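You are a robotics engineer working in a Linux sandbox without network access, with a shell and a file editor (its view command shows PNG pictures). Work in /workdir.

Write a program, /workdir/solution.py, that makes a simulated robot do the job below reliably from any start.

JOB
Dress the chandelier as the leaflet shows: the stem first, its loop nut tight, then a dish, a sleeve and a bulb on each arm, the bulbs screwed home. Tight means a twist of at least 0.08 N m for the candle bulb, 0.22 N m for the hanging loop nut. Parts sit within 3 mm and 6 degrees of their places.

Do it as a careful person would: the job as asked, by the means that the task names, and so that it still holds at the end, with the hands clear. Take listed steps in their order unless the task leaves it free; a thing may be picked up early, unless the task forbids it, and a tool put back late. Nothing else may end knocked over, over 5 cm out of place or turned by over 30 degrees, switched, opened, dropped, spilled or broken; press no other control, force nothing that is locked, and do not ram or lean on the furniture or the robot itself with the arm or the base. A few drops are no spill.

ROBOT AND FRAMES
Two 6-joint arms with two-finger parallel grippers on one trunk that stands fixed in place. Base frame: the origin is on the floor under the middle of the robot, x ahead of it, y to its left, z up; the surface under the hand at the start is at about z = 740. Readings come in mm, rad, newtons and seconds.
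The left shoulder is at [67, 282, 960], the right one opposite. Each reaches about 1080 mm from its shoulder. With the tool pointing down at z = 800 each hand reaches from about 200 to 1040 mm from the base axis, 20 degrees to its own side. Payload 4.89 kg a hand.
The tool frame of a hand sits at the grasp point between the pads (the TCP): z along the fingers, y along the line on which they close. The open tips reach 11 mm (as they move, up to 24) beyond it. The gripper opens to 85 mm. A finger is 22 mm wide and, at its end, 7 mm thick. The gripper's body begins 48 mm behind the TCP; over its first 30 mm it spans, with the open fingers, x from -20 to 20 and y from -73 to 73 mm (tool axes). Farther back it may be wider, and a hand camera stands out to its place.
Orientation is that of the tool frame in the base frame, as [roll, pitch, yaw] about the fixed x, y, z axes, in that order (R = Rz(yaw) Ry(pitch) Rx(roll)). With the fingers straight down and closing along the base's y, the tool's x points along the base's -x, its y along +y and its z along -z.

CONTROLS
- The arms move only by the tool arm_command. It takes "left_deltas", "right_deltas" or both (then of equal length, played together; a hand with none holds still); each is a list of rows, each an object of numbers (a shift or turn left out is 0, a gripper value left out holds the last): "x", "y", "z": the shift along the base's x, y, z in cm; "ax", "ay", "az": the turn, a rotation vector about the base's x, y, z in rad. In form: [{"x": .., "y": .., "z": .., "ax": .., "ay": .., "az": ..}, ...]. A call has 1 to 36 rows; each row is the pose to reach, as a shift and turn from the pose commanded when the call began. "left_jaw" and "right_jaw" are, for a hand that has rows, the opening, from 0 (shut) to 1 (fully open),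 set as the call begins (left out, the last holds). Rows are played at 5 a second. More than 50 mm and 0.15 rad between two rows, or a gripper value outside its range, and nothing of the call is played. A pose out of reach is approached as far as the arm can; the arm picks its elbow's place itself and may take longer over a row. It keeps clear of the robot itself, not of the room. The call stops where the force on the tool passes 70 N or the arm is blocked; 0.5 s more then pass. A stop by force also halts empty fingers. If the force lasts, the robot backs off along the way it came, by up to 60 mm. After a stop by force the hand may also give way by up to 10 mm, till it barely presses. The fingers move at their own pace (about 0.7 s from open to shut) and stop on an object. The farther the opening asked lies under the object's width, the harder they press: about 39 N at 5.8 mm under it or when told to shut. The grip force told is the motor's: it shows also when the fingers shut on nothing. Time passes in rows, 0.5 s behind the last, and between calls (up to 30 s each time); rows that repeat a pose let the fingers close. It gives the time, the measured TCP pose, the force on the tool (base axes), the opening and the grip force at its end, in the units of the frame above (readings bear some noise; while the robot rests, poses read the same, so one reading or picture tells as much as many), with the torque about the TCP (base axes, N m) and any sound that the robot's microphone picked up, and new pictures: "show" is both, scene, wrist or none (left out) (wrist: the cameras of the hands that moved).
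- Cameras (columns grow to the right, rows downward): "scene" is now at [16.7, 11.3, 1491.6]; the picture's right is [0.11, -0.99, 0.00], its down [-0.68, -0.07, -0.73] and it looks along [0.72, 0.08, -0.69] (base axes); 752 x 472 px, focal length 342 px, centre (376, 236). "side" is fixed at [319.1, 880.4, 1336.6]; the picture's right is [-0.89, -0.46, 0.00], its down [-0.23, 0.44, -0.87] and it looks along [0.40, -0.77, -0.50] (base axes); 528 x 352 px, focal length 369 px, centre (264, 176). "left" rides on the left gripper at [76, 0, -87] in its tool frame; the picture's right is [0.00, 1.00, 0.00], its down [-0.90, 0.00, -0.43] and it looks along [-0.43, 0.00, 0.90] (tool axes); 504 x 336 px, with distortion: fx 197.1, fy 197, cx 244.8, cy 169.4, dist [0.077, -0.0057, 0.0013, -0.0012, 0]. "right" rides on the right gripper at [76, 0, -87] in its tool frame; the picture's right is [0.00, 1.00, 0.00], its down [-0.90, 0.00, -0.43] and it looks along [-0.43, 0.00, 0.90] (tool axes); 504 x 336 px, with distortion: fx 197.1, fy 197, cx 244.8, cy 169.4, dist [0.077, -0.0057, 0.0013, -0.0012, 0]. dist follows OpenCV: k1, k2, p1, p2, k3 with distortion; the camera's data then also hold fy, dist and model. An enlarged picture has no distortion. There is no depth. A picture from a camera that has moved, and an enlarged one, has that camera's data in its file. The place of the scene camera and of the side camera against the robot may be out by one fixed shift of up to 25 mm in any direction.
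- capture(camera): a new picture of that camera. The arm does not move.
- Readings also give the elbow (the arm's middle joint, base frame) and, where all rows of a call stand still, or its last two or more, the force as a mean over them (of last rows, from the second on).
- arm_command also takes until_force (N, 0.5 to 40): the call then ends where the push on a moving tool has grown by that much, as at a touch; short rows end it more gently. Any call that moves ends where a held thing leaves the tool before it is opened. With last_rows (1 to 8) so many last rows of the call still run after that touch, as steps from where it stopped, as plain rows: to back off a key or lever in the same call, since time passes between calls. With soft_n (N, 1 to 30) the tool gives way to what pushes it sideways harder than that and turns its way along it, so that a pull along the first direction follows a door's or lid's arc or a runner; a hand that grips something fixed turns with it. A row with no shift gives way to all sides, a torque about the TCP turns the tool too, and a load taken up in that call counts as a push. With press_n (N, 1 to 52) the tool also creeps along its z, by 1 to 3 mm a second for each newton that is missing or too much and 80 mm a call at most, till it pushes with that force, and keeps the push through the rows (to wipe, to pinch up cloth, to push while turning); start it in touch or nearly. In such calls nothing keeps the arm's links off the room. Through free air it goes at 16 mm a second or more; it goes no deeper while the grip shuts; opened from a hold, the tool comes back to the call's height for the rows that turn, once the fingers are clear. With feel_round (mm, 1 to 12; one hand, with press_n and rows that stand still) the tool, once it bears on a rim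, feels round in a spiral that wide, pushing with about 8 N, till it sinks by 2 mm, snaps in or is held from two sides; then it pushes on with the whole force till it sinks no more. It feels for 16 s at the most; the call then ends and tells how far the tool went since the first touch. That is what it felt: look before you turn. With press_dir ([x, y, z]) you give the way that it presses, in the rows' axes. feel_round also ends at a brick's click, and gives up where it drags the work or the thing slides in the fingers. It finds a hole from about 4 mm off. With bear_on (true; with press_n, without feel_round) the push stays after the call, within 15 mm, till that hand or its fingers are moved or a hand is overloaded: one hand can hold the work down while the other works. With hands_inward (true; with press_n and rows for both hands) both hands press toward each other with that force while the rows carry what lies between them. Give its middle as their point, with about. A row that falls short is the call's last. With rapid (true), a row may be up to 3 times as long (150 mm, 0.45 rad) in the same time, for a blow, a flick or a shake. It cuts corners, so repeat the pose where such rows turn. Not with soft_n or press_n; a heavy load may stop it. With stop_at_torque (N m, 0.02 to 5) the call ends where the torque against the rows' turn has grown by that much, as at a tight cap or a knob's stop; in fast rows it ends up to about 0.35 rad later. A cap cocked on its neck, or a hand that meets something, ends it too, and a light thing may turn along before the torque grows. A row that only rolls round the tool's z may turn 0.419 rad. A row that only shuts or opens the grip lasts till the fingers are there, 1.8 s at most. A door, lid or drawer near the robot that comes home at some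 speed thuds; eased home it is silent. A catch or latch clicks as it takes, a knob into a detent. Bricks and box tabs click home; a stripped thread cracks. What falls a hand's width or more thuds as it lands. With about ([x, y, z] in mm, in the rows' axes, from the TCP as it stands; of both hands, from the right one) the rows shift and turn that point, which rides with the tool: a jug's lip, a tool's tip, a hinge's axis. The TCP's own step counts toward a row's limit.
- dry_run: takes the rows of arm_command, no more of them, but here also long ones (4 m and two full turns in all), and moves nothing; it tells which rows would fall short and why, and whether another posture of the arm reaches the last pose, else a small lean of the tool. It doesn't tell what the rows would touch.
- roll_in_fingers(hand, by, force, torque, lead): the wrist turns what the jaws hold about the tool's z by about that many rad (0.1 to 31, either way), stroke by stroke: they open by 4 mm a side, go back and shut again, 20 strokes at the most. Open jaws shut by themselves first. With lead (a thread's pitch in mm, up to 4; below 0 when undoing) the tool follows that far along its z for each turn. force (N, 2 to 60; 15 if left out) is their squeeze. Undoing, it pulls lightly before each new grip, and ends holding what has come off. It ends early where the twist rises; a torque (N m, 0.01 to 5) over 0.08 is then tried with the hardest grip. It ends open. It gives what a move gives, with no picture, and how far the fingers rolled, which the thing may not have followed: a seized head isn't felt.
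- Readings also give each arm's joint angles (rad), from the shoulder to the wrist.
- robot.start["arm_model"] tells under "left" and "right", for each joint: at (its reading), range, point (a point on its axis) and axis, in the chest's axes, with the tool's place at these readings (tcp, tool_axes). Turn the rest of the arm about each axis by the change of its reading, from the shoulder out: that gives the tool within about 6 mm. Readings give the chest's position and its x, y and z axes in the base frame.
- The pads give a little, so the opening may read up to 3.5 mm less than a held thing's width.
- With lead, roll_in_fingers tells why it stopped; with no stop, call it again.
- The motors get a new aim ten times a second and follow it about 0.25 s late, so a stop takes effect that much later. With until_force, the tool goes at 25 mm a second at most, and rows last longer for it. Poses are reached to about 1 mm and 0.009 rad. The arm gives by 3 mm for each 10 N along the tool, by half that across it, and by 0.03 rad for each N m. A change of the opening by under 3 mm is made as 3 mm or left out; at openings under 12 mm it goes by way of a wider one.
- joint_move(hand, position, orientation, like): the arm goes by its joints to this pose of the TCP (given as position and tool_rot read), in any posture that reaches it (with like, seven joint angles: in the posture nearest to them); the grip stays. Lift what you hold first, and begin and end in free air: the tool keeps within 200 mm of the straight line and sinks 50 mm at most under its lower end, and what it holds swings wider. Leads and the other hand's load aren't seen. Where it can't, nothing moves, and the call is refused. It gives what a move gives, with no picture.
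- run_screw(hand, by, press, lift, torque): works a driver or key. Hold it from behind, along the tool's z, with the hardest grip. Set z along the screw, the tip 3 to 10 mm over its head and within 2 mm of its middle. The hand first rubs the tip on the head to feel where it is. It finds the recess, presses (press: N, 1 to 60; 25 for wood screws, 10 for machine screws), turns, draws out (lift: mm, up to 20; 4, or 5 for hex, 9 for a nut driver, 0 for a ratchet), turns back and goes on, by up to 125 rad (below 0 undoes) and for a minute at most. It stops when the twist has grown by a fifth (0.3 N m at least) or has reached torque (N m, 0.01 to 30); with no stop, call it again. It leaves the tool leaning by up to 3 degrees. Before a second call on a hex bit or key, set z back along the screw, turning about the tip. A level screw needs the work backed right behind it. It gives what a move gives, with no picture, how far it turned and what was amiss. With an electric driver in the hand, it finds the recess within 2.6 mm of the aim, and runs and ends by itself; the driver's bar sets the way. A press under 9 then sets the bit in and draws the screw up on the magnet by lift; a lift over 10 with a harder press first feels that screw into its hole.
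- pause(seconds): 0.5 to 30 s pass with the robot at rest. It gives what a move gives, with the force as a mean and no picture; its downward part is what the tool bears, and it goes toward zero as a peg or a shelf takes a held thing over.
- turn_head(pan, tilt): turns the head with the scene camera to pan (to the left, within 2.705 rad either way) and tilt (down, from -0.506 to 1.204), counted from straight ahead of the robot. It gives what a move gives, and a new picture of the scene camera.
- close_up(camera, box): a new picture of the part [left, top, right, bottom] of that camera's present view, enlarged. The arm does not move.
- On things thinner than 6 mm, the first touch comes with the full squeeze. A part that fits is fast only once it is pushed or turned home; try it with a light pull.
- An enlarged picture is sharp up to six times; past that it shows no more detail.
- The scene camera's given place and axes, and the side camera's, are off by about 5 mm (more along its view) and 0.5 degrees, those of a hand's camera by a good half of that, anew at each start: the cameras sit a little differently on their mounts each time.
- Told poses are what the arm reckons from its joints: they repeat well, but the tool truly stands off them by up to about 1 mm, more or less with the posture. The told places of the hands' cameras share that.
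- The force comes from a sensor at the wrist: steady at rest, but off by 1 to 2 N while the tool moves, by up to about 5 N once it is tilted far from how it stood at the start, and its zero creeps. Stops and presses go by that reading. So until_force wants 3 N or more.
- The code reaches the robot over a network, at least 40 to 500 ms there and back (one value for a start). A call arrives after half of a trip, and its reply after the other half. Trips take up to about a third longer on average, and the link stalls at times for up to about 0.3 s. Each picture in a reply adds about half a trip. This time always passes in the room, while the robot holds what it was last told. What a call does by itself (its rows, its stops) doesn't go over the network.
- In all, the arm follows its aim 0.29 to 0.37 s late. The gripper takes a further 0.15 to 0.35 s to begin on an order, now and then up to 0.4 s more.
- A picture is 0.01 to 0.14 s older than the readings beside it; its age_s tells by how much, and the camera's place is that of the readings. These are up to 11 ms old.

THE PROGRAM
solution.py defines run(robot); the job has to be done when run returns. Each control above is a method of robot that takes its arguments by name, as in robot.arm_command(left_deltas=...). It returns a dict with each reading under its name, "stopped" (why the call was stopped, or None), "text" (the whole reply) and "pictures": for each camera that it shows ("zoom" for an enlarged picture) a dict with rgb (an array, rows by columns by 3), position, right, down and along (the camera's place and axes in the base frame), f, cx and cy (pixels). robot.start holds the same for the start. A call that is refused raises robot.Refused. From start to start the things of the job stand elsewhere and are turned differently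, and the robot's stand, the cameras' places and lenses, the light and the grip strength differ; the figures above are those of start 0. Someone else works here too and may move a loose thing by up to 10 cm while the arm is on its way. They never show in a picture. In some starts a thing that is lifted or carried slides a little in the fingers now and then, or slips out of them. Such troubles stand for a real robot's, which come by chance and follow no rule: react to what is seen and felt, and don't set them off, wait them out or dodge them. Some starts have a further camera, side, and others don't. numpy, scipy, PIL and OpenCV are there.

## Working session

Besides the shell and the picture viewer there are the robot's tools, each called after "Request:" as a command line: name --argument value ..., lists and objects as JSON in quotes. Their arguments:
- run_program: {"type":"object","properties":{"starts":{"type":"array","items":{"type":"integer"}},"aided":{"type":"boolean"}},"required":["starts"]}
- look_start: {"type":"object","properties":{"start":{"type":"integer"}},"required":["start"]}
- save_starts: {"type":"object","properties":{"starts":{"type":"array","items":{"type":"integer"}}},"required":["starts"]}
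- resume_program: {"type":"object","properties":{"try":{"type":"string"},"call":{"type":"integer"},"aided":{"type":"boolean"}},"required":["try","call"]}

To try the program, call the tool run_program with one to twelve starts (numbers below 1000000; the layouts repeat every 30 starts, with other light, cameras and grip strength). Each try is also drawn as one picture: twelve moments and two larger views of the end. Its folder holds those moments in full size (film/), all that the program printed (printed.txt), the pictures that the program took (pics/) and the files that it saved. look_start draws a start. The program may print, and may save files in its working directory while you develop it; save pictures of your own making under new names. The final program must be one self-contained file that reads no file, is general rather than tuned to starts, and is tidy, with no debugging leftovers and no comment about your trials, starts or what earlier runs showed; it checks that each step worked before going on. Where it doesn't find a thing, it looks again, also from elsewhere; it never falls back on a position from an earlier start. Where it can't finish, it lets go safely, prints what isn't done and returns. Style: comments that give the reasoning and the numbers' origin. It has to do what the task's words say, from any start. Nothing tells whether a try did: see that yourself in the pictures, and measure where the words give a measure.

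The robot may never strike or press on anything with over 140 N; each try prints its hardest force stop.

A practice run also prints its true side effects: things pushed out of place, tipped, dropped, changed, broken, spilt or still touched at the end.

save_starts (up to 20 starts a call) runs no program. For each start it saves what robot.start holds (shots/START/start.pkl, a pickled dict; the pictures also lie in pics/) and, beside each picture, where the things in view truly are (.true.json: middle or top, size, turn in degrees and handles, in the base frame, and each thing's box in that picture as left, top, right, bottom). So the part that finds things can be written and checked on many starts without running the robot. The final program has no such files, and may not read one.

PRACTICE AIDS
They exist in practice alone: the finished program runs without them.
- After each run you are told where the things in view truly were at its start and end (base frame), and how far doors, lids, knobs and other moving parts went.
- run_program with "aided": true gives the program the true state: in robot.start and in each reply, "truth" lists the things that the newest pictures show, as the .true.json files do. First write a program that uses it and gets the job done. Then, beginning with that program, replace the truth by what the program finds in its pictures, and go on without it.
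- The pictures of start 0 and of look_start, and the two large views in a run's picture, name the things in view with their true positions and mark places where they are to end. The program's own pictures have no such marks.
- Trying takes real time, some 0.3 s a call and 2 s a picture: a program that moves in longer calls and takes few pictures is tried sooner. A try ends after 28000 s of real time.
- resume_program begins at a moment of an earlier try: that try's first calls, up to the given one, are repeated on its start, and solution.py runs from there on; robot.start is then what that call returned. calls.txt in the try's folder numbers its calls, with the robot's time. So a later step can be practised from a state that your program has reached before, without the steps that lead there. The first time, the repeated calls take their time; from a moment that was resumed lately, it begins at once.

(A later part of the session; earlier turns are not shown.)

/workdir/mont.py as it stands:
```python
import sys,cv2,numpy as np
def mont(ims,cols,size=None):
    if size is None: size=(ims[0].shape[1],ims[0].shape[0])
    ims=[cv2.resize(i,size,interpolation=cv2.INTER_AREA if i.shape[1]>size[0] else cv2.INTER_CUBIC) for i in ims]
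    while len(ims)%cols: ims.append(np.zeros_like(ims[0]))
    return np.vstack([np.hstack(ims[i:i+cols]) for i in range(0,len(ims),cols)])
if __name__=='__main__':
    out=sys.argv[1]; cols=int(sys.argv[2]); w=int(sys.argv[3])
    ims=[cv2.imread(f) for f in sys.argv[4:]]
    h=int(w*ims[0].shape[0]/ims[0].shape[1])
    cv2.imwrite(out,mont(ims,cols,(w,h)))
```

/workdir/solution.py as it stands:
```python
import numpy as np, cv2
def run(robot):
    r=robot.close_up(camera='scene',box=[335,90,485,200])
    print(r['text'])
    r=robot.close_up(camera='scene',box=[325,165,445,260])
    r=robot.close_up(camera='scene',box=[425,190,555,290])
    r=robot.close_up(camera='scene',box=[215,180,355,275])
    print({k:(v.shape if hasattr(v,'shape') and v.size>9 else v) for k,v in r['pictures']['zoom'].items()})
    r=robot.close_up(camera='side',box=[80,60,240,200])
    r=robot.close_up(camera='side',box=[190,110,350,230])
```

Request:
run_program --starts '[0]' --aided true

```text
start 0: the program ran to its end; ended at 2 s after 6 calls; force stops 0; side effects: none; picture: runs/003_start0/film.png
truly, at the start (base frame, mm): blue drip dish middle [787.0, 199.0, 748.0], turned -70.0 degrees; candle sleeve middle [840.0, 469.0, 778.0], turned -90.0 degrees; blue drip dish middle [668.0, 270.0, 748.0], turned -115.0 degrees; candle sleeve middle [840.0, 405.0, 778.0], turned -90.0 degrees; blue drip dish middle [653.0, 506.0, 748.0], turned -92.0 degrees; candle sleeve middle [840.0, 341.0, 778.0], turned -90.0 degrees; blue drip dish middle [760.0, 322.0, 748.0], turned -67.0 degrees; candle sleeve middle [900.0, 437.0, 778.0], turned -90.0 degrees; blue drip dish middle [658.0, 367.0, 748.0], turned -92.0 degrees; candle sleeve middle [900.0, 373.0, 778.0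], turned -90.0 degrees; brass collar middle [660.0, -113.0, 747.0], turned -93.0 degrees; blue pottery vase middle [676.0, -215.0, 767.0], turned -77.0 degrees; white china bead middle [687.0, -356.0, 757.0], turned -99.0 degrees; brass crown middle [761.0, -126.0, 748.0], turned -90.0 degrees; candle bulb middle [840.0, -181.0, 791.0], turned -90.0 degrees; candle bulb middle [840.0, -245.0, 791.0], turned -90.0 degrees
truly, at the end (base frame, mm): blue drip dish middle [787.0, 199.0, 748.0], turned -70.0 degrees; candle sleeve middle [840.0, 469.0, 778.0], turned -90.0 degrees; blue drip dish middle [668.0, 270.0, 748.0], turned -115.0 degrees; candle sleeve middle [840.0, 405.0, 778.0], turned -90.0 degrees; blue drip dish middle [653.0, 506.0, 748.0], turned -92.0 degrees; candle sleeve middle [840.0, 341.0, 778.0], turned -90.0 degrees; blue drip dish middle [760.0, 322.0, 748.0], turned -67.0 degrees; candle sleeve middle [900.0, 437.0, 778.0], turned -90.0 degrees; blue drip dish middle [658.0, 367.0, 748.0], turned -92.0 degrees; candle sleeve middle [900.0, 373.0, 778.0], turned -90.0 degrees; brass collar middle [660.0, -113.0, 747.0], turned -93.0 degrees; blue pottery vase middle [676.0, -215.0, 767.0], turned -77.0 degrees; white china bead middle [687.0, -356.0, 757.0], turned -99.0 degrees; brass crown middle [761.0, -126.0, 748.0], turned -90.0 degrees; candle bulb middle [840.0, -181.0, 791.0], turned -90.0 degrees; candle bulb middle [840.0, -245.0, 791.0], turned -90.0 degrees
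4.29 times; it has an f, cx and cy of its own
{'position': array([  16.7,   11.3, 1491.6]), 'right': array([ 0.1092, -0.994 ,  0.    ]), 'down': array([-0.6834, -0.0751, -0.7262]), 'along': array([ 0.7219,  0.0793, -0.6875]), 'f': 1699.6, 'cx': 828.1, 'cy': 278.2, 'age_s': 0.023, 'rgb': (472, 752, 3)}
```

```bash
cd /workdir; ls -R runs | head -60; cat runs/003_start0/calls.txt; cat runs/003_start0/printed.txt
```

```text
runs:
003_start0

runs/003_start0:
calls.txt
film
film.png
pics
printed.txt
solution.py

runs/003_start0/film:
00_0s.png
01_0s.png
02_0s.png
03_0s.png
04_0s.png
05_0s.png
06_2s.png
07_2s.png
08_2s.png
09_2s.png
10_2s.png
11_2s.png

runs/003_start0/pics:
000_left.json
000_left.png
000_right.json
000_right.png
000_scene.json
000_scene.png
000_side.json
000_side.png
001_zoom.json
001_zoom.png
002_zoom.json
002_zoom.png
003_zoom.json
003_zoom.png
004_zoom.json
004_zoom.png
005_zoom.json
005_zoom.png
006_zoom.json
006_zoom.png
1 0.1 s close_up
2 0.5 s close_up
3 0.8 s close_up
4 1.1 s close_up
5 1.4 s close_up
6 1.8 s close_up
4.29 times; it has an f, cx and cy of its own
{'position': array([  16.7,   11.3, 1491.6]), 'right': array([ 0.1092, -0.994 ,  0.    ]), 'down': array([-0.6834, -0.0751, -0.7262]), 'along': array([ 0.7219,  0.0793, -0.6875]), 'f': 1699.6, 'cx': 828.1, 'cy': 278.2, 'age_s': 0.023, 'rgb': (472, 752, 3)}
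```

View /workdir/runs/003_start0/pics/001_zoom.png

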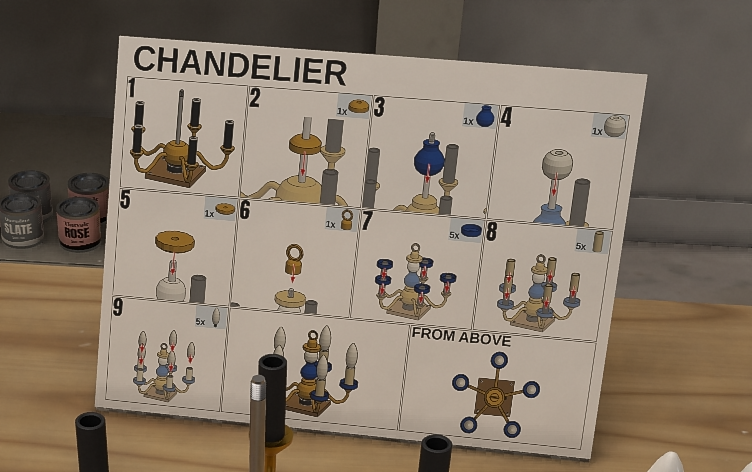

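```bash
cd /workdir; python3 mont.py v/a.png 2 752 runs/003_start0/pics/00[2-6]_zoom.png
```

```text
(no output)
```

View /workdir/v/a.png

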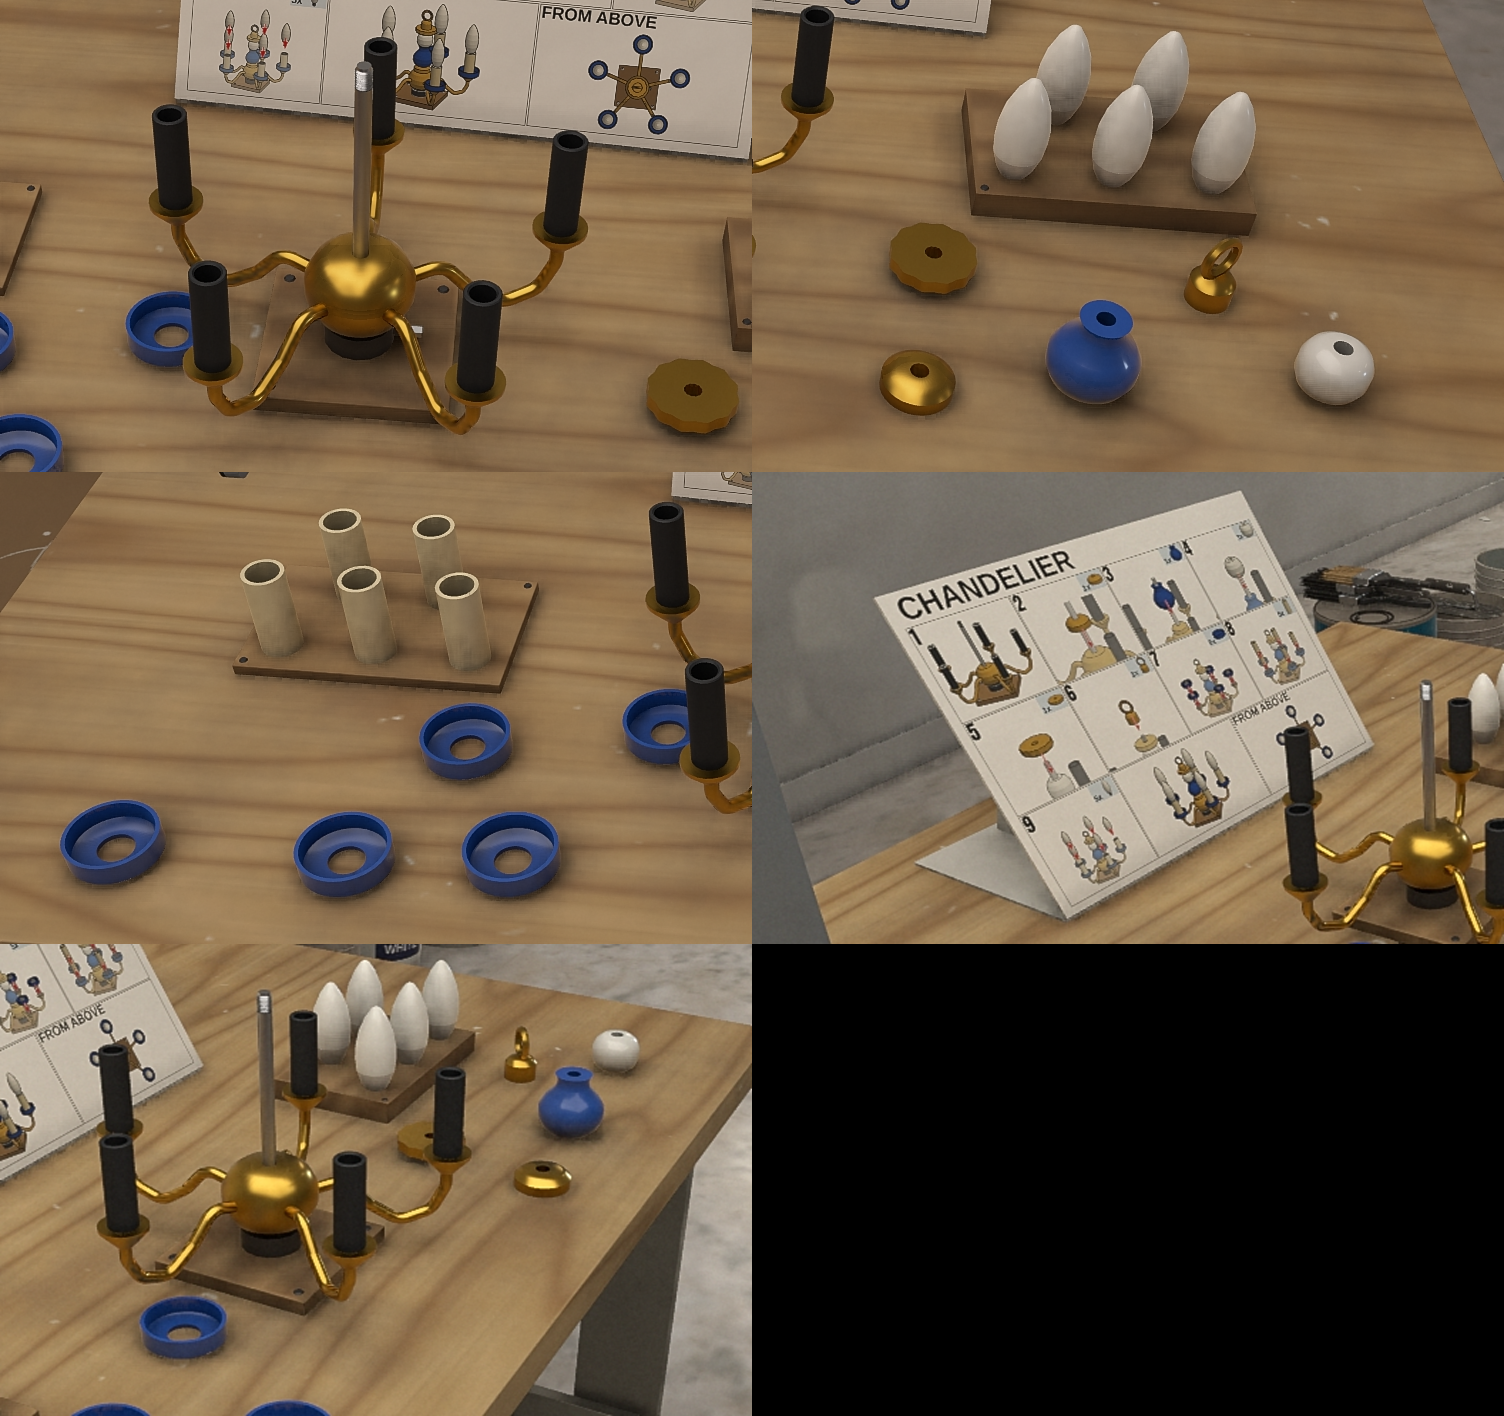

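```bash
cd /workdir; cat > geo.py <<'E'
import json,numpy as np,cv2
def load(path):
    c=json.load(open(path.replace('.png','.json')))
    c={k:(np.array(v,float) if isinstance(v,list) else v) for k,v in c.items()}
    c['rgb']=cv2.imread(path)[:,:,::-1].copy()
    return c
def ray(c,uv):
    uv=np.asarray(uv,float).reshape(-1,2)
    if 'dist' in c:
        K=np.array([[c['f'],0,c['cx']],[0,c['fy'],c['cy']],[0,0,1]])
        n=cv2.undistortPoints(uv[:,None],K,np.array(c['dist'])).reshape(-1,2)
    else: n=(uv-[c['cx'],c['cy']])/c['f']
    d=n[:,:1]*c['right']+n[:,1:]*c['down']+c['along']
    return d/np.linalg.norm(d,axis=1,keepdims=True)
def proj(c,P):
    P=np.asarray(P,float).reshape(-1,3)-c['position']
    x=P@c['right']/(P@c['along']); y=P@c['down']/(P@c['along'])
    if 'dist' in c:
        k1,k2,p1,p2,k3=c['dist']; r2=x*x+y*y; s=1+k1*r2+k2*r2*r2+k3*r2**3
        x,y=x*s+2*p1*x*y+p2*(r2+2*x*x),y*s+p1*(r2+2*y*y)+2*p2*x*y
    return np.stack([x*c['f']+c['cx'],y*c.get('fy',c['f'])+c['cy']],1)
def tri(obs):
    A=np.zeros((3,3));b=np.zeros(3)
    for c,uv in obs:
        d=ray(c,uv)[0];M=np.eye(3)-np.outer(d,d);A+=M;b+=M@c['position']
    p=np.linalg.solve(A,b)
    return p,[round(float(np.linalg.norm(np.cross(p-c['position'],ray(c,uv)[0]))),2) for c,uv in obs]
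def onz(c,uv,z):
    d=ray(c,uv); return c['position']+d*((z-c['position'][2])/d[:,2:])
E
python3 - <<'E'
from geo import *
np.set_printoptions(precision=1,suppress=True)
a=load('runs/003_start0/pics/002_zoom.png');b=load('runs/003_start0/pics/006_zoom.png');c=load('runs/003_start0/pics/003_zoom.png')
for n,u,v in [('rod',(364,66),(264,993-944)),('far',(380,46),(113,1052-944)),('L',(170,114),(117,1142-944)),('NL',(207,272),(350,1159-944)),('NR',(483,292),(450,1073-944)),('R',(570,141),(303,1016-944)),('ball',(360,285),(270,1192-944)),('cupNL',(212,362),(350,1250-944))]:
    print(n,*tri([(a,u),(b,v)]))
print('crown',tri([(c,(933-752,252)),(b,(432,1136-944))]))
print('collar',tri([(c,(919-752,371)),(b,(543,1168-944))]))
print('vase',tri([(c,(1106-752,319)),(b,(574,1073-944))]))
print('bead',tri([(c,(1343-752,348)),(b,(616,1035-944))]))
print('nut',tri([(c,(1228-752,238)),(b,(521,1026-944))]))
E
```

```text
rod [729.8  76.4 985.6] [21.69, 21.69]
far [892.7  80.5 892.7] [20.48, 20.48]
L [814.3 200.6 879.9] [27.32, 27.32]
NL [624.4 152.5 904.6] [42.59, 42.59]
NR [586.9  14.8 934.2] [44.91, 44.91]
R [744.  -31.1 926.9] [29.93, 29.93]
ball [731.2  85.5 805.5] [45.71, 45.71]
cupNL [624.4 159.6 828. ] [53.48, 53.48]
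crown (array([637.9, -95.5, 813.7]), [59.1, 59.1])
collar (array([525.4, -76.3, 825.7]), [68.92, 68.92])
vase (array([ 517.8, -158.2,  890.3]), [62.27, 62.27])
bead (array([ 497.2, -257.1,  900.4]), [65.45, 65.45])
nut (array([ 585.8, -228.2,  894.3]), [54.82, 54.82])
```

View /workdir/runs/003_start0/film.png

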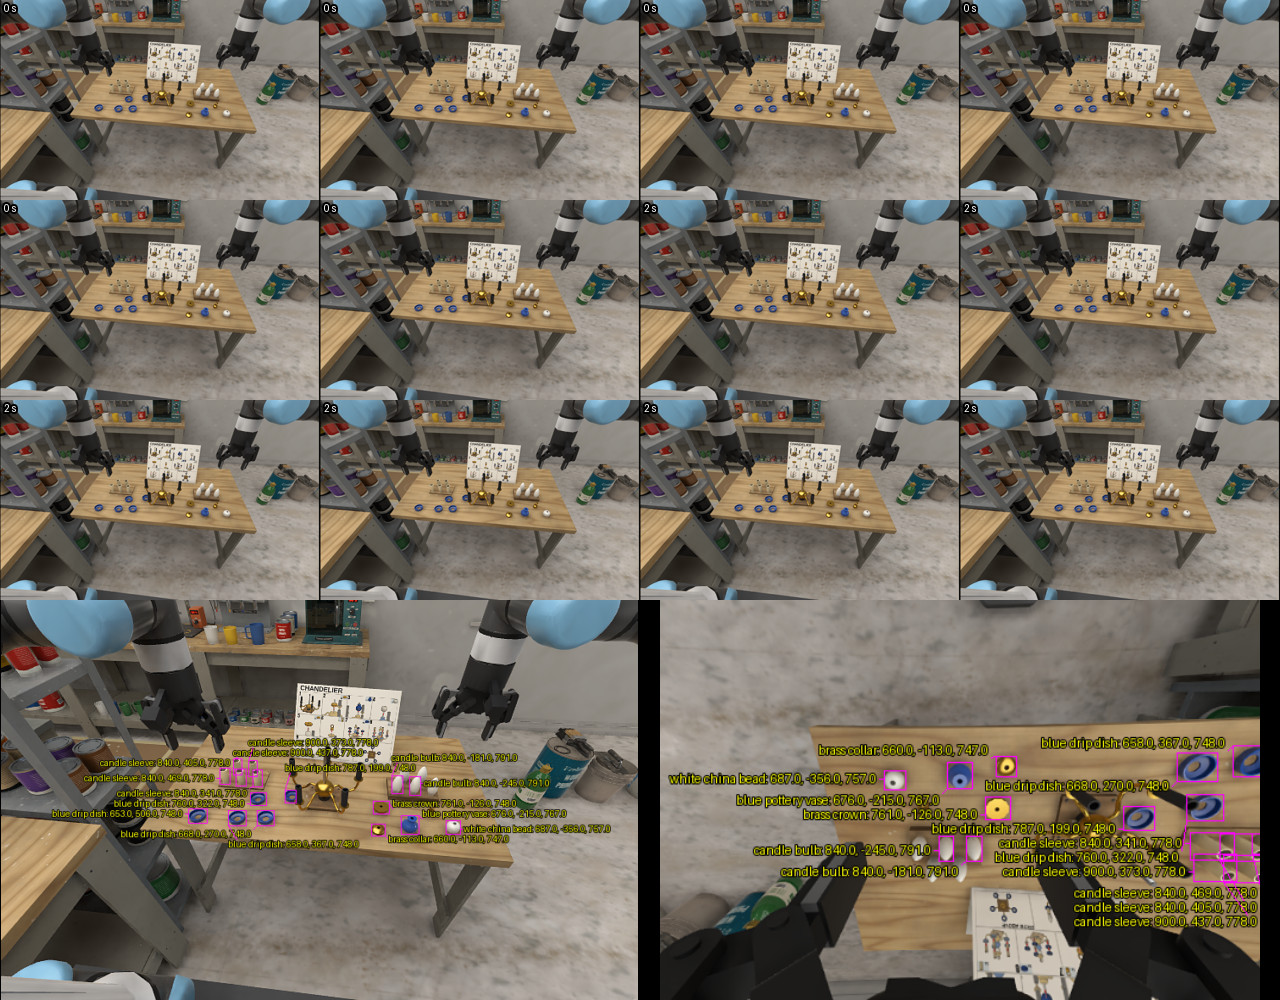

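```bash
cd /workdir; python3 - <<'E'
from geo import *
np.set_printoptions(precision=1,suppress=True)
a=load('runs/003_start0/pics/002_zoom.png');b=load('runs/003_start0/pics/006_zoom.png');c=load('runs/003_start0/pics/003_zoom.png')
print(b['rgb'].shape)
S=np.array([528/752,352/472])
for n,u,v in [('rod',(364,66),(264,993-944)),('far',(380,46),(113,1052-944)),('L',(170,114),(117,1142-944)),('NL',(207,272),(350,1159-944)),('NR',(483,292),(450,1073-944)),('R',(570,141),(303,1016-944)),('ball',(360,285),(270,1192-944)),('cupNL',(212,362),(350,1250-944))]:
    print(n,*tri([(a,u),(b,v*S)]))
print('crown',tri([(c,(933-752,252)),(b,(432,1136-944)*S)]))
print('collar',tri([(c,(919-752,371)),(b,(543,1168-944)*S)]))
print('vase',tri([(c,(1106-752,319)),(b,(574,1073-944)*S)]))
print('bead',tri([(c,(1343-752,348)),(b,(616,1035-944)*S)]))
print('nut',tri([(c,(1228-752,238)),(b,(521,1026-944)*S)]))
import glob
for s in range(30):
    seen={}
    for f in glob.glob(f'shots/{s}/pics/*.true.json'):
        for t in json.load(open(f))['things']:
            seen[(t['name'],tuple(t['centre']))]=t
    L=list(seen)
    sl=np.array([c for n,c in L if 'sleeve' in n]); bu=np.array([c for n,c in L if 'bulb' in n])
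    print(s,sl.min(0)[:2],sl.max(0)[:2],bu.tolist(),[ (n.split()[-1],c[:2]) for n,c in L if n.split()[-1] in('collar','vase','bead','crown')])
E
```

```text
(352, 528, 3)
rod [798.1  79.2 965.3] [0.32, 0.32]
far [921.8  80.1 896.9] [0.94, 0.94]
L [835.8 198.3 896.9] [0.67, 0.67]
NL [697.1 153.1 896.4] [0.04, 0.04]
NR [697.7   5.2 895.9] [0.07, 0.07]
R [836.1 -39.5 896.8] [0.03, 0.03]
ball [797.6  79.3 808. ] [0.85, 0.85]
cupNL [697.1 153.8 828.8] [0.5, 0.5]
crown (array([ 768.2, -126.1,  768. ]), [0.02, 0.02])
collar (array([ 667.8, -113.8,  767.3]), [0.89, 0.89])
vase (array([ 683.5, -215.8,  807.5]), [0.7, 0.7])
bead (array([ 694.9, -357.7,  786.5]), [0.34, 0.34])
nut (array([ 763.2, -299.1,  804.3]), [0.5, 0.5])
0 [840. 341.] [900. 469.] [[840.0, -181.0, 791.0], [840.0, -245.0, 791.0]] [('collar', (660.0, -113.0)), ('vase', (676.0, -215.0)), ('bead', (687.0, -356.0)), ('crown', (761.0, -126.0))]
1 [890. 291.] [950. 419.] [[890.0, -231.0, 791.0], [890.0, -295.0, 791.0]] [('collar', (702.0, -156.0)), ('vase', (730.0, -267.0)), ('bead', (821.0, -241.0)), ('crown', (810.0, -127.0))]
2 [890. 291.] [950. 419.] [[890.0, -231.0, 791.0], [890.0, -295.0, 791.0]] [('collar', (836.0, -101.0)), ('vase', (732.0, -269.0)), ('bead', (790.0, -375.0)), ('crown', (816.0, -221.0))]
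3 [890. 291.] [950. 419.] [[890.0, -231.0, 791.0], [890.0, -295.0, 791.0]] [('collar', (801.0, -168.0)), ('vase', (686.0, -273.0)), ('bead', (774.0, -254.0)), ('crown', (729.0, -90.0))]
4 [890. 291.] [950. 419.] [[890.0, -231.0, 791.0], [890.0, -295.0, 791.0]] [('collar', (682.0, -195.0)), ('vase', (703.0, -269.0)), ('bead', (796.0, -398.0)), ('crown', (865.0, -130.0))]
5 [890. 291.] [950. 419.] [[890.0, -231.0, 791.0], [890.0, -295.0, 791.0]] [('collar', (713.0, -118.0)), ('vase', (729.0, -285.0)), ('bead', (794.0, -411.0)), ('crown', (818.0, -109.0))]
6 [890. 291.] [950. 419.] [[890.0, -231.0, 791.0], [890.0, -295.0, 791.0]] [('collar', (822.0, -248.0)), ('vase', (723.0, -272.0)), ('bead', (732.0, -401.0)), ('crown', (921.0, -115.0))]
7 [890. 291.] [950. 419.] [[890.0, -231.0, 791.0], [890.0, -295.0, 791.0]] [('collar', (829.0, -177.0)), ('vase', (721.0, -263.0)), ('bead', (827.0, -398.0)), ('crown', (730.0, -98.0))]
8 [890. 291.] [950. 419.] [[890.0, -231.0, 791.0], [890.0, -295.0, 791.0]] [('collar', (705.0, -161.0)), ('vase', (732.0, -274.0)), ('bead', (815.0, -416.0)), ('crown', (786.0, -155.0))]
9 [890. 291.] [950. 419.] [[890.0, -231.0, 791.0], [890.0, -295.0, 791.0]] [('collar', (696.0, -138.0)), ('vase', (679.0, -271.0)), ('bead', (780.0, -251.0)), ('crown', (823.0, -149.0))]
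10 [890. 291.] [950. 419.] [[890.0, -231.0, 791.0], [890.0, -295.0, 791.0]] [('collar', (802.0, -178.0)), ('vase', (681.0, -272.0)), ('bead', (684.0, -392.0)), ('crown', (714.0, -119.0))]
11 [890. 291.] [950. 419.] [[890.0, -231.0, 791.0], [890.0, -295.0, 791.0]] [('collar', (799.0, -178.0)), ('vase', (693.0, -276.0)), ('bead', (738.0, -393.0)), ('crown', (798.0, -274.0))]
12 [890. 291.] [950. 419.] [[890.0, -231.0, 791.0], [890.0, -295.0, 791.0]] [('collar', (758.0, -179.0)), ('vase', (719.0, -279.0)), ('bead', (825.0, -227.0)), ('crown', (750.0, -97.0))]
13 [890. 291.] [950. 419.] [[890.0, -231.0, 791.0], [890.0, -295.0, 791.0]] [('collar', (709.0, -179.0)), ('vase', (706.0, -278.0)), ('bead', (726.0, -382.0)), ('crown', (911.0, -146.0))]
14 [890. 291.] [950. 419.] [[890.0, -231.0, 791.0], [890.0, -295.0, 791.0]] [('collar', (713.0, -93.0)), ('vase', (832.0, -151.0)), ('bead', (679.0, -289.0)), ('crown', (930.0, -125.0))]
15 [890. 291.] [950. 419.] [[890.0, -231.0, 791.0], [890.0, -295.0, 791.0]] [('collar', (680.0, -56.0)), ('vase', (687.0, -283.0)), ('bead', (817.0, -258.0)), ('crown', (821.0, -128.0))]
16 [890. 291.] [950. 419.] [[890.0, -231.0, 791.0], [890.0, -295.0, 791.0]] [('collar', (712.0, -219.0)), ('vase', (718.0, -290.0)), ('bead', (680.0, -381.0)), ('crown', (817.0, -165.0))]
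17 [890. 291.] [950. 419.] [[890.0, -231.0, 791.0], [890.0, -295.0, 791.0]] [('collar', (711.0, -104.0)), ('vase', (709.0, -272.0)), ('bead', (782.0, -411.0)), ('crown', (853.0, -145.0))]
18 [890. 291.] [950. 419.] [[890.0, -231.0, 791.0], [890.0, -295.0, 791.0]] [('collar', (753.0, -184.0)), ('vase', (723.0, -270.0)), ('bead', (706.0, -391.0)), ('crown', (866.0, -142.0))]
19 [890. 291.] [950. 419.] [[890.0, -231.0, 791.0], [890.0, -295.0, 791.0]] [('collar', (712.0, -149.0)), ('vase', (735.0, -270.0)), ('bead', (717.0, -375.0)), ('crown', (872.0, -132.0))]
20 [890. 291.] [950. 419.] [[890.0, -231.0, 791.0], [890.0, -295.0, 791.0]] [('collar', (766.0, -128.0)), ('vase', (689.0, -285.0)), ('bead', (781.0, -415.0)), ('crown', (852.0, -134.0))]
21 [890. 291.] [950. 419.] [[890.0, -231.0, 791.0], [890.0, -295.0, 791.0]] [('collar', (762.0, -185.0)), ('vase', (691.0, -268.0)), ('bead', (841.0, -423.0)), ('crown', (923.0, -95.0))]
22 [890. 291.] [950. 419.] [[890.0, -231.0, 791.0], [890.0, -295.0, 791.0]] [('collar', (683.0, -92.0)), ('vase', (672.0, -269.0)), ('bead', (708.0, -352.0)), ('crown', (806.0, -102.0))]
23 [890. 291.] [950. 419.] [[890.0, -231.0, 791.0], [890.0, -295.0, 791.0]] [('collar', (683.0, -105.0)), ('vase', (700.0, -273.0)), ('bead', (747.0, -409.0)), ('crown', (808.0, -164.0))]
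24 [890. 291.] [950. 419.] [[890.0, -231.0, 791.0], [890.0, -295.0, 791.0]] [('collar', (765.0, -228.0)), ('vase', (673.0, -275.0)), ('bead', (690.0, -352.0)), ('crown', (792.0, -135.0))]
25 [840. 241.] [900. 369.] [[840.0, -281.0, 791.0], [840.0, -345.0, 791.0]] [('collar', (698.0, -166.0)), ('vase', (677.0, -334.0)), ('bead', (624.0, -423.0)), ('crown', (827.0, -181.0))]
26 [890. 291.] [950. 419.] [[890.0, -231.0, 791.0], [890.0, -295.0, 791.0]] [('collar', (695.0, -64.0)), ('vase', (685.0, -261.0)), ('bead', (792.0, -273.0)), ('crown', (792.0, -119.0))]
27 [890. 291.] [950. 419.] [[890.0, -231.0, 791.0], [890.0, -295.0, 791.0]] [('collar', (698.0, -91.0)), ('vase', (688.0, -276.0)), ('bead', (740.0, -382.0)), ('crown', (883.0, -143.0))]
28 [890. 291.] [950. 419.] [[890.0, -231.0, 791.0], [890.0, -295.0, 791.0]] [('collar', (684.0, -103.0)), ('vase', (685.0, -264.0)), ('bead', (725.0, -395.0)), ('crown', (827.0, -148.0))]
29 [890. 291.] [950. 419.] [[890.0, -231.0, 791.0], [890.0, -295.0, 791.0]] [('collar', (681.0, -177.0)), ('vase', (705.0, -261.0)), ('bead', (811.0, -364.0)), ('crown', (784.0, -224.0))]
```

```bash
cd /workdir; cat > kin.py <<'E'
import pickle,numpy as np
from scipy.spatial.transform import Rotation as Rot
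def tool(az,tilt,cam_up=True):
    az,t=np.radians([az,tilt]); h=np.array([np.cos(az),np.sin(az),0]); up=np.array([0,0,1.])
    z=h*np.sin(t)-up*np.cos(t); x=h*np.cos(t)+up*np.sin(t)
    if not cam_up: x=-x
    return np.stack([x,np.cross(z,x),z],1)
class Arm:
    def __init__(s,st,hand):
        m=st['arm_model'][hand]; k=[0,1,3,4,5,6]
        A=np.array(st['chest axes']).T; c=np.array(st['chest position'])
        s.q0=np.array(m['at'])[k]; s.rng=np.array(m['range'])[k]
        s.pt=np.array(m['point'])[k]@A.T+c; s.ax=np.array(m['axis'])[k]@A.T; s.ax/=np.linalg.norm(s.ax,axis=1,keepdims=True)
        s.p=A@m['tcp']+c; s.R=A@np.array(m['tool_axes']).T
    def fk(s,q):
        R=np.eye(3);t=np.zeros(3);pts=[];axs=[]
        for i in range(6):
            pts.append(R@s.pt[i]+t);axs.append(R@s.ax[i])
            Q=Rot.from_rotvec(s.ax[i]*(q[i]-s.q0[i])).as_matrix()
            t=t+R@(s.pt[i]-Q@s.pt[i]);R=R@Q
        return R@s.p+t,R@s.R,np.array(pts),np.array(axs)
    def ik(s,p,R,q):
        q=np.array(q,float)
        for it in range(80):
            P,Q,pts,axs=s.fk(q)
            e=np.r_[p-P,300*Rot.from_matrix(R@Q.T).as_rotvec()]
            if np.linalg.norm(e)<.05: return q
            J=np.vstack([np.cross(axs,P-pts).T,300*axs.T])
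            d=np.linalg.solve(J.T@J+np.eye(6)*25,J.T@e)
            q+=d*min(1,.3/np.abs(d).max()); q[2]=max(q[2],.035)
        return None
E
python3 - <<'E'
from kin import *
np.set_printoptions(precision=2,suppress=True,linewidth=200)
st=pickle.load(open('shots/1/start.pkl','rb'))
for hand in('left','right'):
    a=Arm(st,hand); print(a.fk(a.q0)[0],st[hand+'_position'],a.q0)
    T={'far':(965,30,930),'L':(878.6,149,930),'R':(878.6,-89,930),'NL':(739,103.5,930),'NR':(739,-43.5,930),'stem':(840,30,1020)}
    for n,p in T.items():
        print(hand,n)
        for tilt in(0,30,40,50,60):
            s=''
            for az in range(-100,101,10):
                q=a.ik(np.array(p),tool(az,tilt,False),a.q0)
                s+='   .' if q is None else '%4d'%np.degrees(q[2])
            print('  tilt %2d'%tilt,s)
print('         ',''.join('%4d'%a for a in range(-100,101,10)))
E
```

```text
[ 637.75  380.34 1124.1 ] [637.7, 380.2, 1124.1] [-0.17  0.17  1.43  1.6   1.57 -0.17]
left far
  tilt  0    .   .   .   .   .   .   .   .   .   .   .   .   .   .   .   .   .   .   .   .   .
  tilt 30    .   .   .   8  23  29  33  35  35  33  30  24  13   .   .   .   .   .   .   .   .
  tilt 40    .   .  11  28  37  42  45  47  47  45  42  37  29  15   .   .   .   .   .   .   .
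  tilt 50    .   .  25  37  45  50  53  54  54  52  49  43  36  24   .   .   .   .   .   .   .
  tilt 60    .   .  31  41  48  53  56  58  58  56  52  46  38  26   .   .   .   .   .   .   .
left L
  tilt  0   34  34  34  34  34  34  34  34  34  34  34  34  34  34  34  34  34  34  34  34  34
  tilt 30   40  49  56  61  66  69  71  73  73  73  71  69  66  62  58  52  45  35  23   .   .
  tilt 40   41  52  60  67  72  76  78  80  80  80  78  75  72  68  62  55  47  36  18   .   .
  tilt 50   41  55  64  71  77  80  83  85  85  84  82  80  76  71  65  58  49  35   9   .   .
  tilt 60   40  56  67  74  79  83  85  87  88  87  85  81  77  72  66  59  50  35   .   .   .
left R
  tilt  0    .   .   .   .   .   .   .   .   .   .   .   .   .   .   .   .   .   .   .   .   .
  tilt 30    .  10  26  34  39  42  44  44  43  40  36  30  20   .   .   .   .   .   .   .   .
  tilt 40    .  26  37  45  49  52  54  54  53  50  46  40  32  18   .   .   .   .   .   .   .
  tilt 50   14  34  44  51  56  59  60  61  59  56  52  46  37  25   .   .   .   .   .   .   .
  tilt 60   22  39  48  54  59  62  64  64  62  59  54  47  39  27   .   .   .   .   .   .   .
left NL
  tilt  0   69  69  69  69  69  69  69  69  69  69  69  69  69  69  69  69  69  69  69  69  69
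  tilt 30   76  81  86  89  92  94  96  96  96  95  94  92  89  86  82  77  72  66  60  54  47
  tilt 40   78  84  90  94  98 100 102 103 102 101  99  97  93  89  84  79  72  65  57  48  37
  tilt 50   79  87  93  98 102 105 106 107 107 105 103 100  96  92  86  80  73  64  53  40  24
  tilt 60   79  89  96 101 104 107 109 109 109 107 105 101  97  92  87  81  73  62  48  31   .
left NR
  tilt  0   49  49  49  49  49  49  49  49  49  49  49  49  49  49  49  49  49  49  49  49  49
  tilt 30   64  69  74  77  79  81  82  82  81  79  77  74  70  65  60  53  46  37  25   .   .
  tilt 40   68  74  79  83  86  88  89  88  87  85  82  79  74  69  62  54  44  31   7   .   .
  tilt 50   71  78  84  88  91  92  93  93  92  89  86  82  77  71  64  55  42  24   .   .   .
  tilt 60   73  81  86  90  93  95  96  95  94  91  87  83  78  72  65  55  40  12   .   .   .
left stem
  tilt  0    .   .   .   .   .   .   .   .   .   .   .   .   .   .   .   .   .   .   .   .   .
  tilt 30   33  42  50  55  59  62  64  65  65  63  61  58  54  48  41  32  17   .   .   .   .
  tilt 40   38  49  57  63  68  71  73  74  73  72  69  66  61  55  47  37  20   .   .   .   .
  tilt 50   42  54  63  70  74  77  79  80  80  78  75  71  66  59  51  41  23   .   .   .   .
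  tilt 60   45  59  68  74  78  81  83  84  83  82  78  74  68  62  54  44  25   .   .   .   .
[ 520.32 -207.61 1116.9 ] [520.2, -207.8, 1117.1] [ 0.16 -0.01  1.64  1.64  1.57  0.17]
right far
  tilt  0    .   .   .   .   .   .   .   .   .   .   .   .   .   .   .   .   .   .   .   .   .
  tilt 30    .   .   .   .   .   .   .   .   .   .   2  16  20  20  18  12   .   .   .   .   .
  tilt 40    .   .   .   .   .   .   .   .   .  20  29  34  37  37  36  32  26  13   .   .   .
  tilt 50    .   .   .   .   .   .   .   .  16  30  37  42  45  46  45  41  36  27   8   .   .
  tilt 60    .   .   .   .   .   .   .   .  20  33  41  46  49  50  49  45  40  32  20   .   .
right L
  tilt  0    .   .   .   .   .   .   .   .   .   .   .   .   .   .   .   .   .   .   .   .   .
  tilt 30    .   .   .   .   .   .   .   .   .   .  12  22  27  29  29  27  23  14   .   .   .
  tilt 40    .   .   .   .   .   .   .   .   .  19  30  36  40  42  43  41  38  32  23   .   .
  tilt 50    .   .   .   .   .   .   .   .  11  28  38  44  48  50  51  49  46  41  33  19   .
  tilt 60    .   .   .   .   .   .   .   .  14  31  40  47  52  54  54  53  50  44  37  26   .
right R
  tilt  0   22  22  22  22  22  22  22  22  22  22  22  22  22  22  22  22  22  22  22  22  22
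  tilt 30    .   .   .  18  32  42  49  55  59  63  65  67  68  68  67  65  61  57  52  44  35
  tilt 40    .   .   .  16  35  46  54  60  65  69  72  74  75  75  74  72  68  64  57  49  38
  tilt 50    .   .   .  13  36  48  57  63  69  73  77  79  80  80  79  77  73  68  62  52  39
  tilt 60    .   .   .   8  37  49  58  64  70  75  79  82  83  83  82  79  76  71  65  55  39
right NL
  tilt  0   36  36  36  36  36  36  36  36  36  36  36  36  36  36  36  36  36  36  36  36  36
  tilt 30    .   .   .   3  27  38  47  54  59  64  68  70  73  74  74  74  72  70  66  62  57
  tilt 40    .   .   .   .  23  38  49  57  64  69  73  77  79  81  81  81  79  76  73  68  61
  tilt 50    .   .   .   .  17  39  51  60  67  72  77  81  84  85  86  85  84  81  77  72  65
  tilt 60    .   .   .   .   7  38  52  61  67  73  78  83  86  88  89  88  86  83  80  75  68
right NR
  tilt  0   62  62  62  62  62  62  62  62  62  62  62  62  62  62  62  62  62  62  62  62  62
  tilt 30   33  42  49  56  63  69  74  78  82  85  88  90  91  91  91  90  88  85  82  77  72
  tilt 40   15  32  44  54  63  70  76  82  86  90  93  95  97  97  97  96  94  91  86  81  74
  tilt 50    .  19  38  52  63  71  78  84  89  93  97  99 101 102 102 100  98  95  90  84  76
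  tilt 60    .   .  30  48  62  72  79  85  90  94  98 101 103 104 104 103 100  97  93  87  77
right stem
  tilt  0    .   .   .   .   .   .   .   .   .   .   .   .   .   .   .   .   .   .   .   .   .
  tilt 30    .   .   .   .   .   .  24  35  42  48  52  55  57  57  57  55  52  48  42  34  22
  tilt 40    .   .   .   .   .  13  32  43  51  56  61  64  66  67  66  65  62  57  51  43  30
  tilt 50    .   .   .   .   .  20  38  48  56  62  67  70  73  74  73  71  69  64  58  49  36
  tilt 60    .   .   .   .   .  25  41  51  59  65  70  74  77  78  77  76  73  68  63  54  41
          -100 -90 -80 -70 -60 -50 -40 -30 -20 -10   0  10  20  30  40  50  60  70  80  90 100
```

```bash
cd /workdir; cat > core0.py <<'E'
import numpy as np, cv2
from scipy.spatial.transform import Rotation as Rot
np.set_printoptions(precision=2,suppress=True,linewidth=200)
UP=np.array([0,0,1.])
def tool(az,tilt,cam_up=True):
    az,t=np.radians([az,tilt]); h=np.array([np.cos(az),np.sin(az),0])
    z=h*np.sin(t)-UP*np.cos(t); x=h*np.cos(t)+UP*np.sin(t)
    if not cam_up: x=-x
    return np.stack([x,np.cross(z,x),z],1)
def ray(c,uv):
    uv=np.asarray(uv,float).reshape(-1,2)
    if 'dist' in c:
        K=np.array([[c['f'],0,c['cx']],[0,c['fy'],c['cy']],[0,0,1]])
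        n=cv2.undistortPoints(uv[:,None],K,np.array(c['dist'])).reshape(-1,2)
    else: n=(uv-[c['cx'],c['cy']])/c['f']
    d=n[:,:1]*c['right']+n[:,1:]*c['down']+c['along']
    return d/np.linalg.norm(d,axis=1,keepdims=True)
def proj(c,P):
    P=np.asarray(P,float).reshape(-1,3)-c['position']
    x=P@c['right']/(P@c['along']); y=P@c['down']/(P@c['along'])
    if 'dist' in c:
        k1,k2,p1,p2,k3=c['dist']; r2=x*x+y*y; s=1+k1*r2+k2*r2*r2+k3*r2**3
        x,y=x*s+2*p1*x*y+p2*(r2+2*x*x),y*s+p1*(r2+2*y*y)+2*p2*x*y
    return np.stack([x*c['f']+c['cx'],y*c.get('fy',c['f'])+c['cy']],1)
CAM=np.array([76,0,-87.])
class Bot:
    def __init__(s,robot):
        s.r=robot; s.last=robot.start; s.n=0; s.mount={}; s.log=[]
    def call(s,name,**k):
        r=getattr(s.r,name)(**k); s.n+=1
        if 'left_position' in r: s.last=r
        return r
    def pose(s,h):
        return np.array(s.last[h+'_position'],float),Rot.from_euler('xyz',s.last[h+'_tool_rot']).as_matrix()
    def rows(s,h,way,step=40,turn=.12):
        p0,R0=s.pose(h); p,R=p0,R0; out=[]
        for q,Q in way:
            q=p if q is None else np.asarray(q,float); Q=R if Q is None else Q
            w=Rot.from_matrix(Q@R.T).as_rotvec()
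            n=max(1,int(np.ceil(max(np.linalg.norm(q-p)/step,np.linalg.norm(w)/turn))))
            for i in range(1,n+1):
                out.append((p+(q-p)*i/n,Rot.from_rotvec(w*i/n).as_matrix()@R))
            p,R=q,Q
        return out
    def play(s,h,poses,jaw=None,**k):
        for i in range(0,len(poses),36):
            p0,R0=s.pose(h)
            rows=[dict(zip(('x','y','z','ax','ay','az'),map(float,np.r_[(p-p0)/10,Rot.from_matrix(R@R0.T).as_rotvec()]))) for p,R in poses[i:i+36]]
            a={h+'_deltas':rows}
            if jaw is not None: a[h+'_jaw']=float(np.clip(jaw/85,0,1))
            r=s.call('arm_command',**a,**k)
            if r['stopped']: break
        s.say(h,r,poses[-1][0])
        return r
    def say(s,h,r,goal=None):
        p,R=s.pose(h)
        print(s.n,'t',r['t'],h,p,'err',None if goal is None else p-goal,'F',r[h+'_wrist_force'],'T',r[h+'_ft_torque'],'w',r[h+'_gripper_width'],'g',r[h+'_grip_force'],r['stopped'] or '')
    def go(s,h,p=None,R=None,step=40,turn=.12,hold=1,**k):
        w=s.rows(h,[(p,R)],step,turn)
        return s.play(h,w+[w[-1]]*hold,**k)
    def path(s,h,way,step=40,turn=.12,hold=1,**k):
        w=s.rows(h,way,step,turn)
        return s.play(h,w+[w[-1]]*hold,**k)
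    def jaw(s,h,w,n=3,**k):
        return s.play(h,[s.pose(h)]*n,jaw=w,**k)
    def snap(s,cam):
        c=s.call('capture',camera=cam)['pictures'][cam]; print('  pic',s.n,cam); return c
    def zoom(s,cam,full,P,z):
        H,W=full['rgb'].shape[:2]; u,v=proj(full,P)[0]; a,b=W/z/2,H/z/2
        u=np.clip(u,a,W-a); v=np.clip(v,b,H-b)
        c=s.call('close_up',camera=cam,box=[float(u-a),float(v-b),float(u+a),float(v+b)])['pictures']['zoom']; print('  zoom',s.n,cam,np.array(P),c['f']); return c
    def flip(s,h,az,tilt):
        sg=1 if h=='left' else -1
        p,R=s.pose(h)
        a=np.linspace(180,(az+360 if h=='left' else az),5)
        s.path(h,[(p,tool(x,0)) for x in a]+[(p,tool(az,tilt))],turn=.14)
E
cat > exp.py <<'E'
def run(robot):
    b=Bot(robot)
    T={t['name']:t for t in robot.start['truth']} if isinstance(robot.start['truth'],list) else robot.start['truth']
    print(robot.start['truth'])
    S=np.array([840,30,0.])
    h='right'
    b.flip(h,45,45)
    print(b.last['text'])
    sc=b.snap('scene'); b.zoom('scene',sc,b.pose(h)[0]+[-30,-30,60],3)
    sd=b.snap('side'); b.zoom('side',sd,b.pose(h)[0]+[-30,-30,60],3)
    R=tool(45,45)
    b.go(h,S+[0,0,1050],R)
    c=b.snap(h); b.zoom(h,c,S+[0,0,953],6)
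    b.go(h,S+[0,0,1000],R)
    print(b.last['text'])
    c=b.snap(h); b.zoom(h,c,S+[0,0,953],6); b.zoom(h,c,S+[-101,-73.5,884],6); b.zoom(h,c,S+[125,0,884],6)
    b.zoom('scene',sc,b.pose(h)[0]+[-30,-30,60],4); b.zoom('side',sd,b.pose(h)[0]+[-30,-30,60],4)
    b.go(h,[760,-200,1000],R)
    c=b.snap(h)
    b.go(h,[760,-200,900],R)
    c=b.snap(h)
    for P in ([702,-156,750],[730,-267,770],[821,-241,760],[810,-127,750],[890,-231,800]): b.zoom(h,c,P,5)
    b.go(h,[620,-300,1000],R)
    # side views with the left hand
    h='left'
    b.go(h,[600,250,1000],tool(0,0,False))
    b.go(h,[600,250,900],tool(0,50,False))
    b.go(h,[620,300,800],tool(0,50,False))
    c=b.snap(h)
    b.zoom(h,c,[890,355,780],4)
    b.go(h,[620,100,900],tool(-15,50,False))
    c=b.snap(h)
    for P,z in (([840,30,930],6),([840,30,820],5),([739,103.5,850],4)): b.zoom(h,c,P,z)
    b.zoom(h,c,b.pose('right')[0]+[-30,-30,60],1.5)
E
cat core0.py exp.py > solution.py
```

```text
(no output)
```

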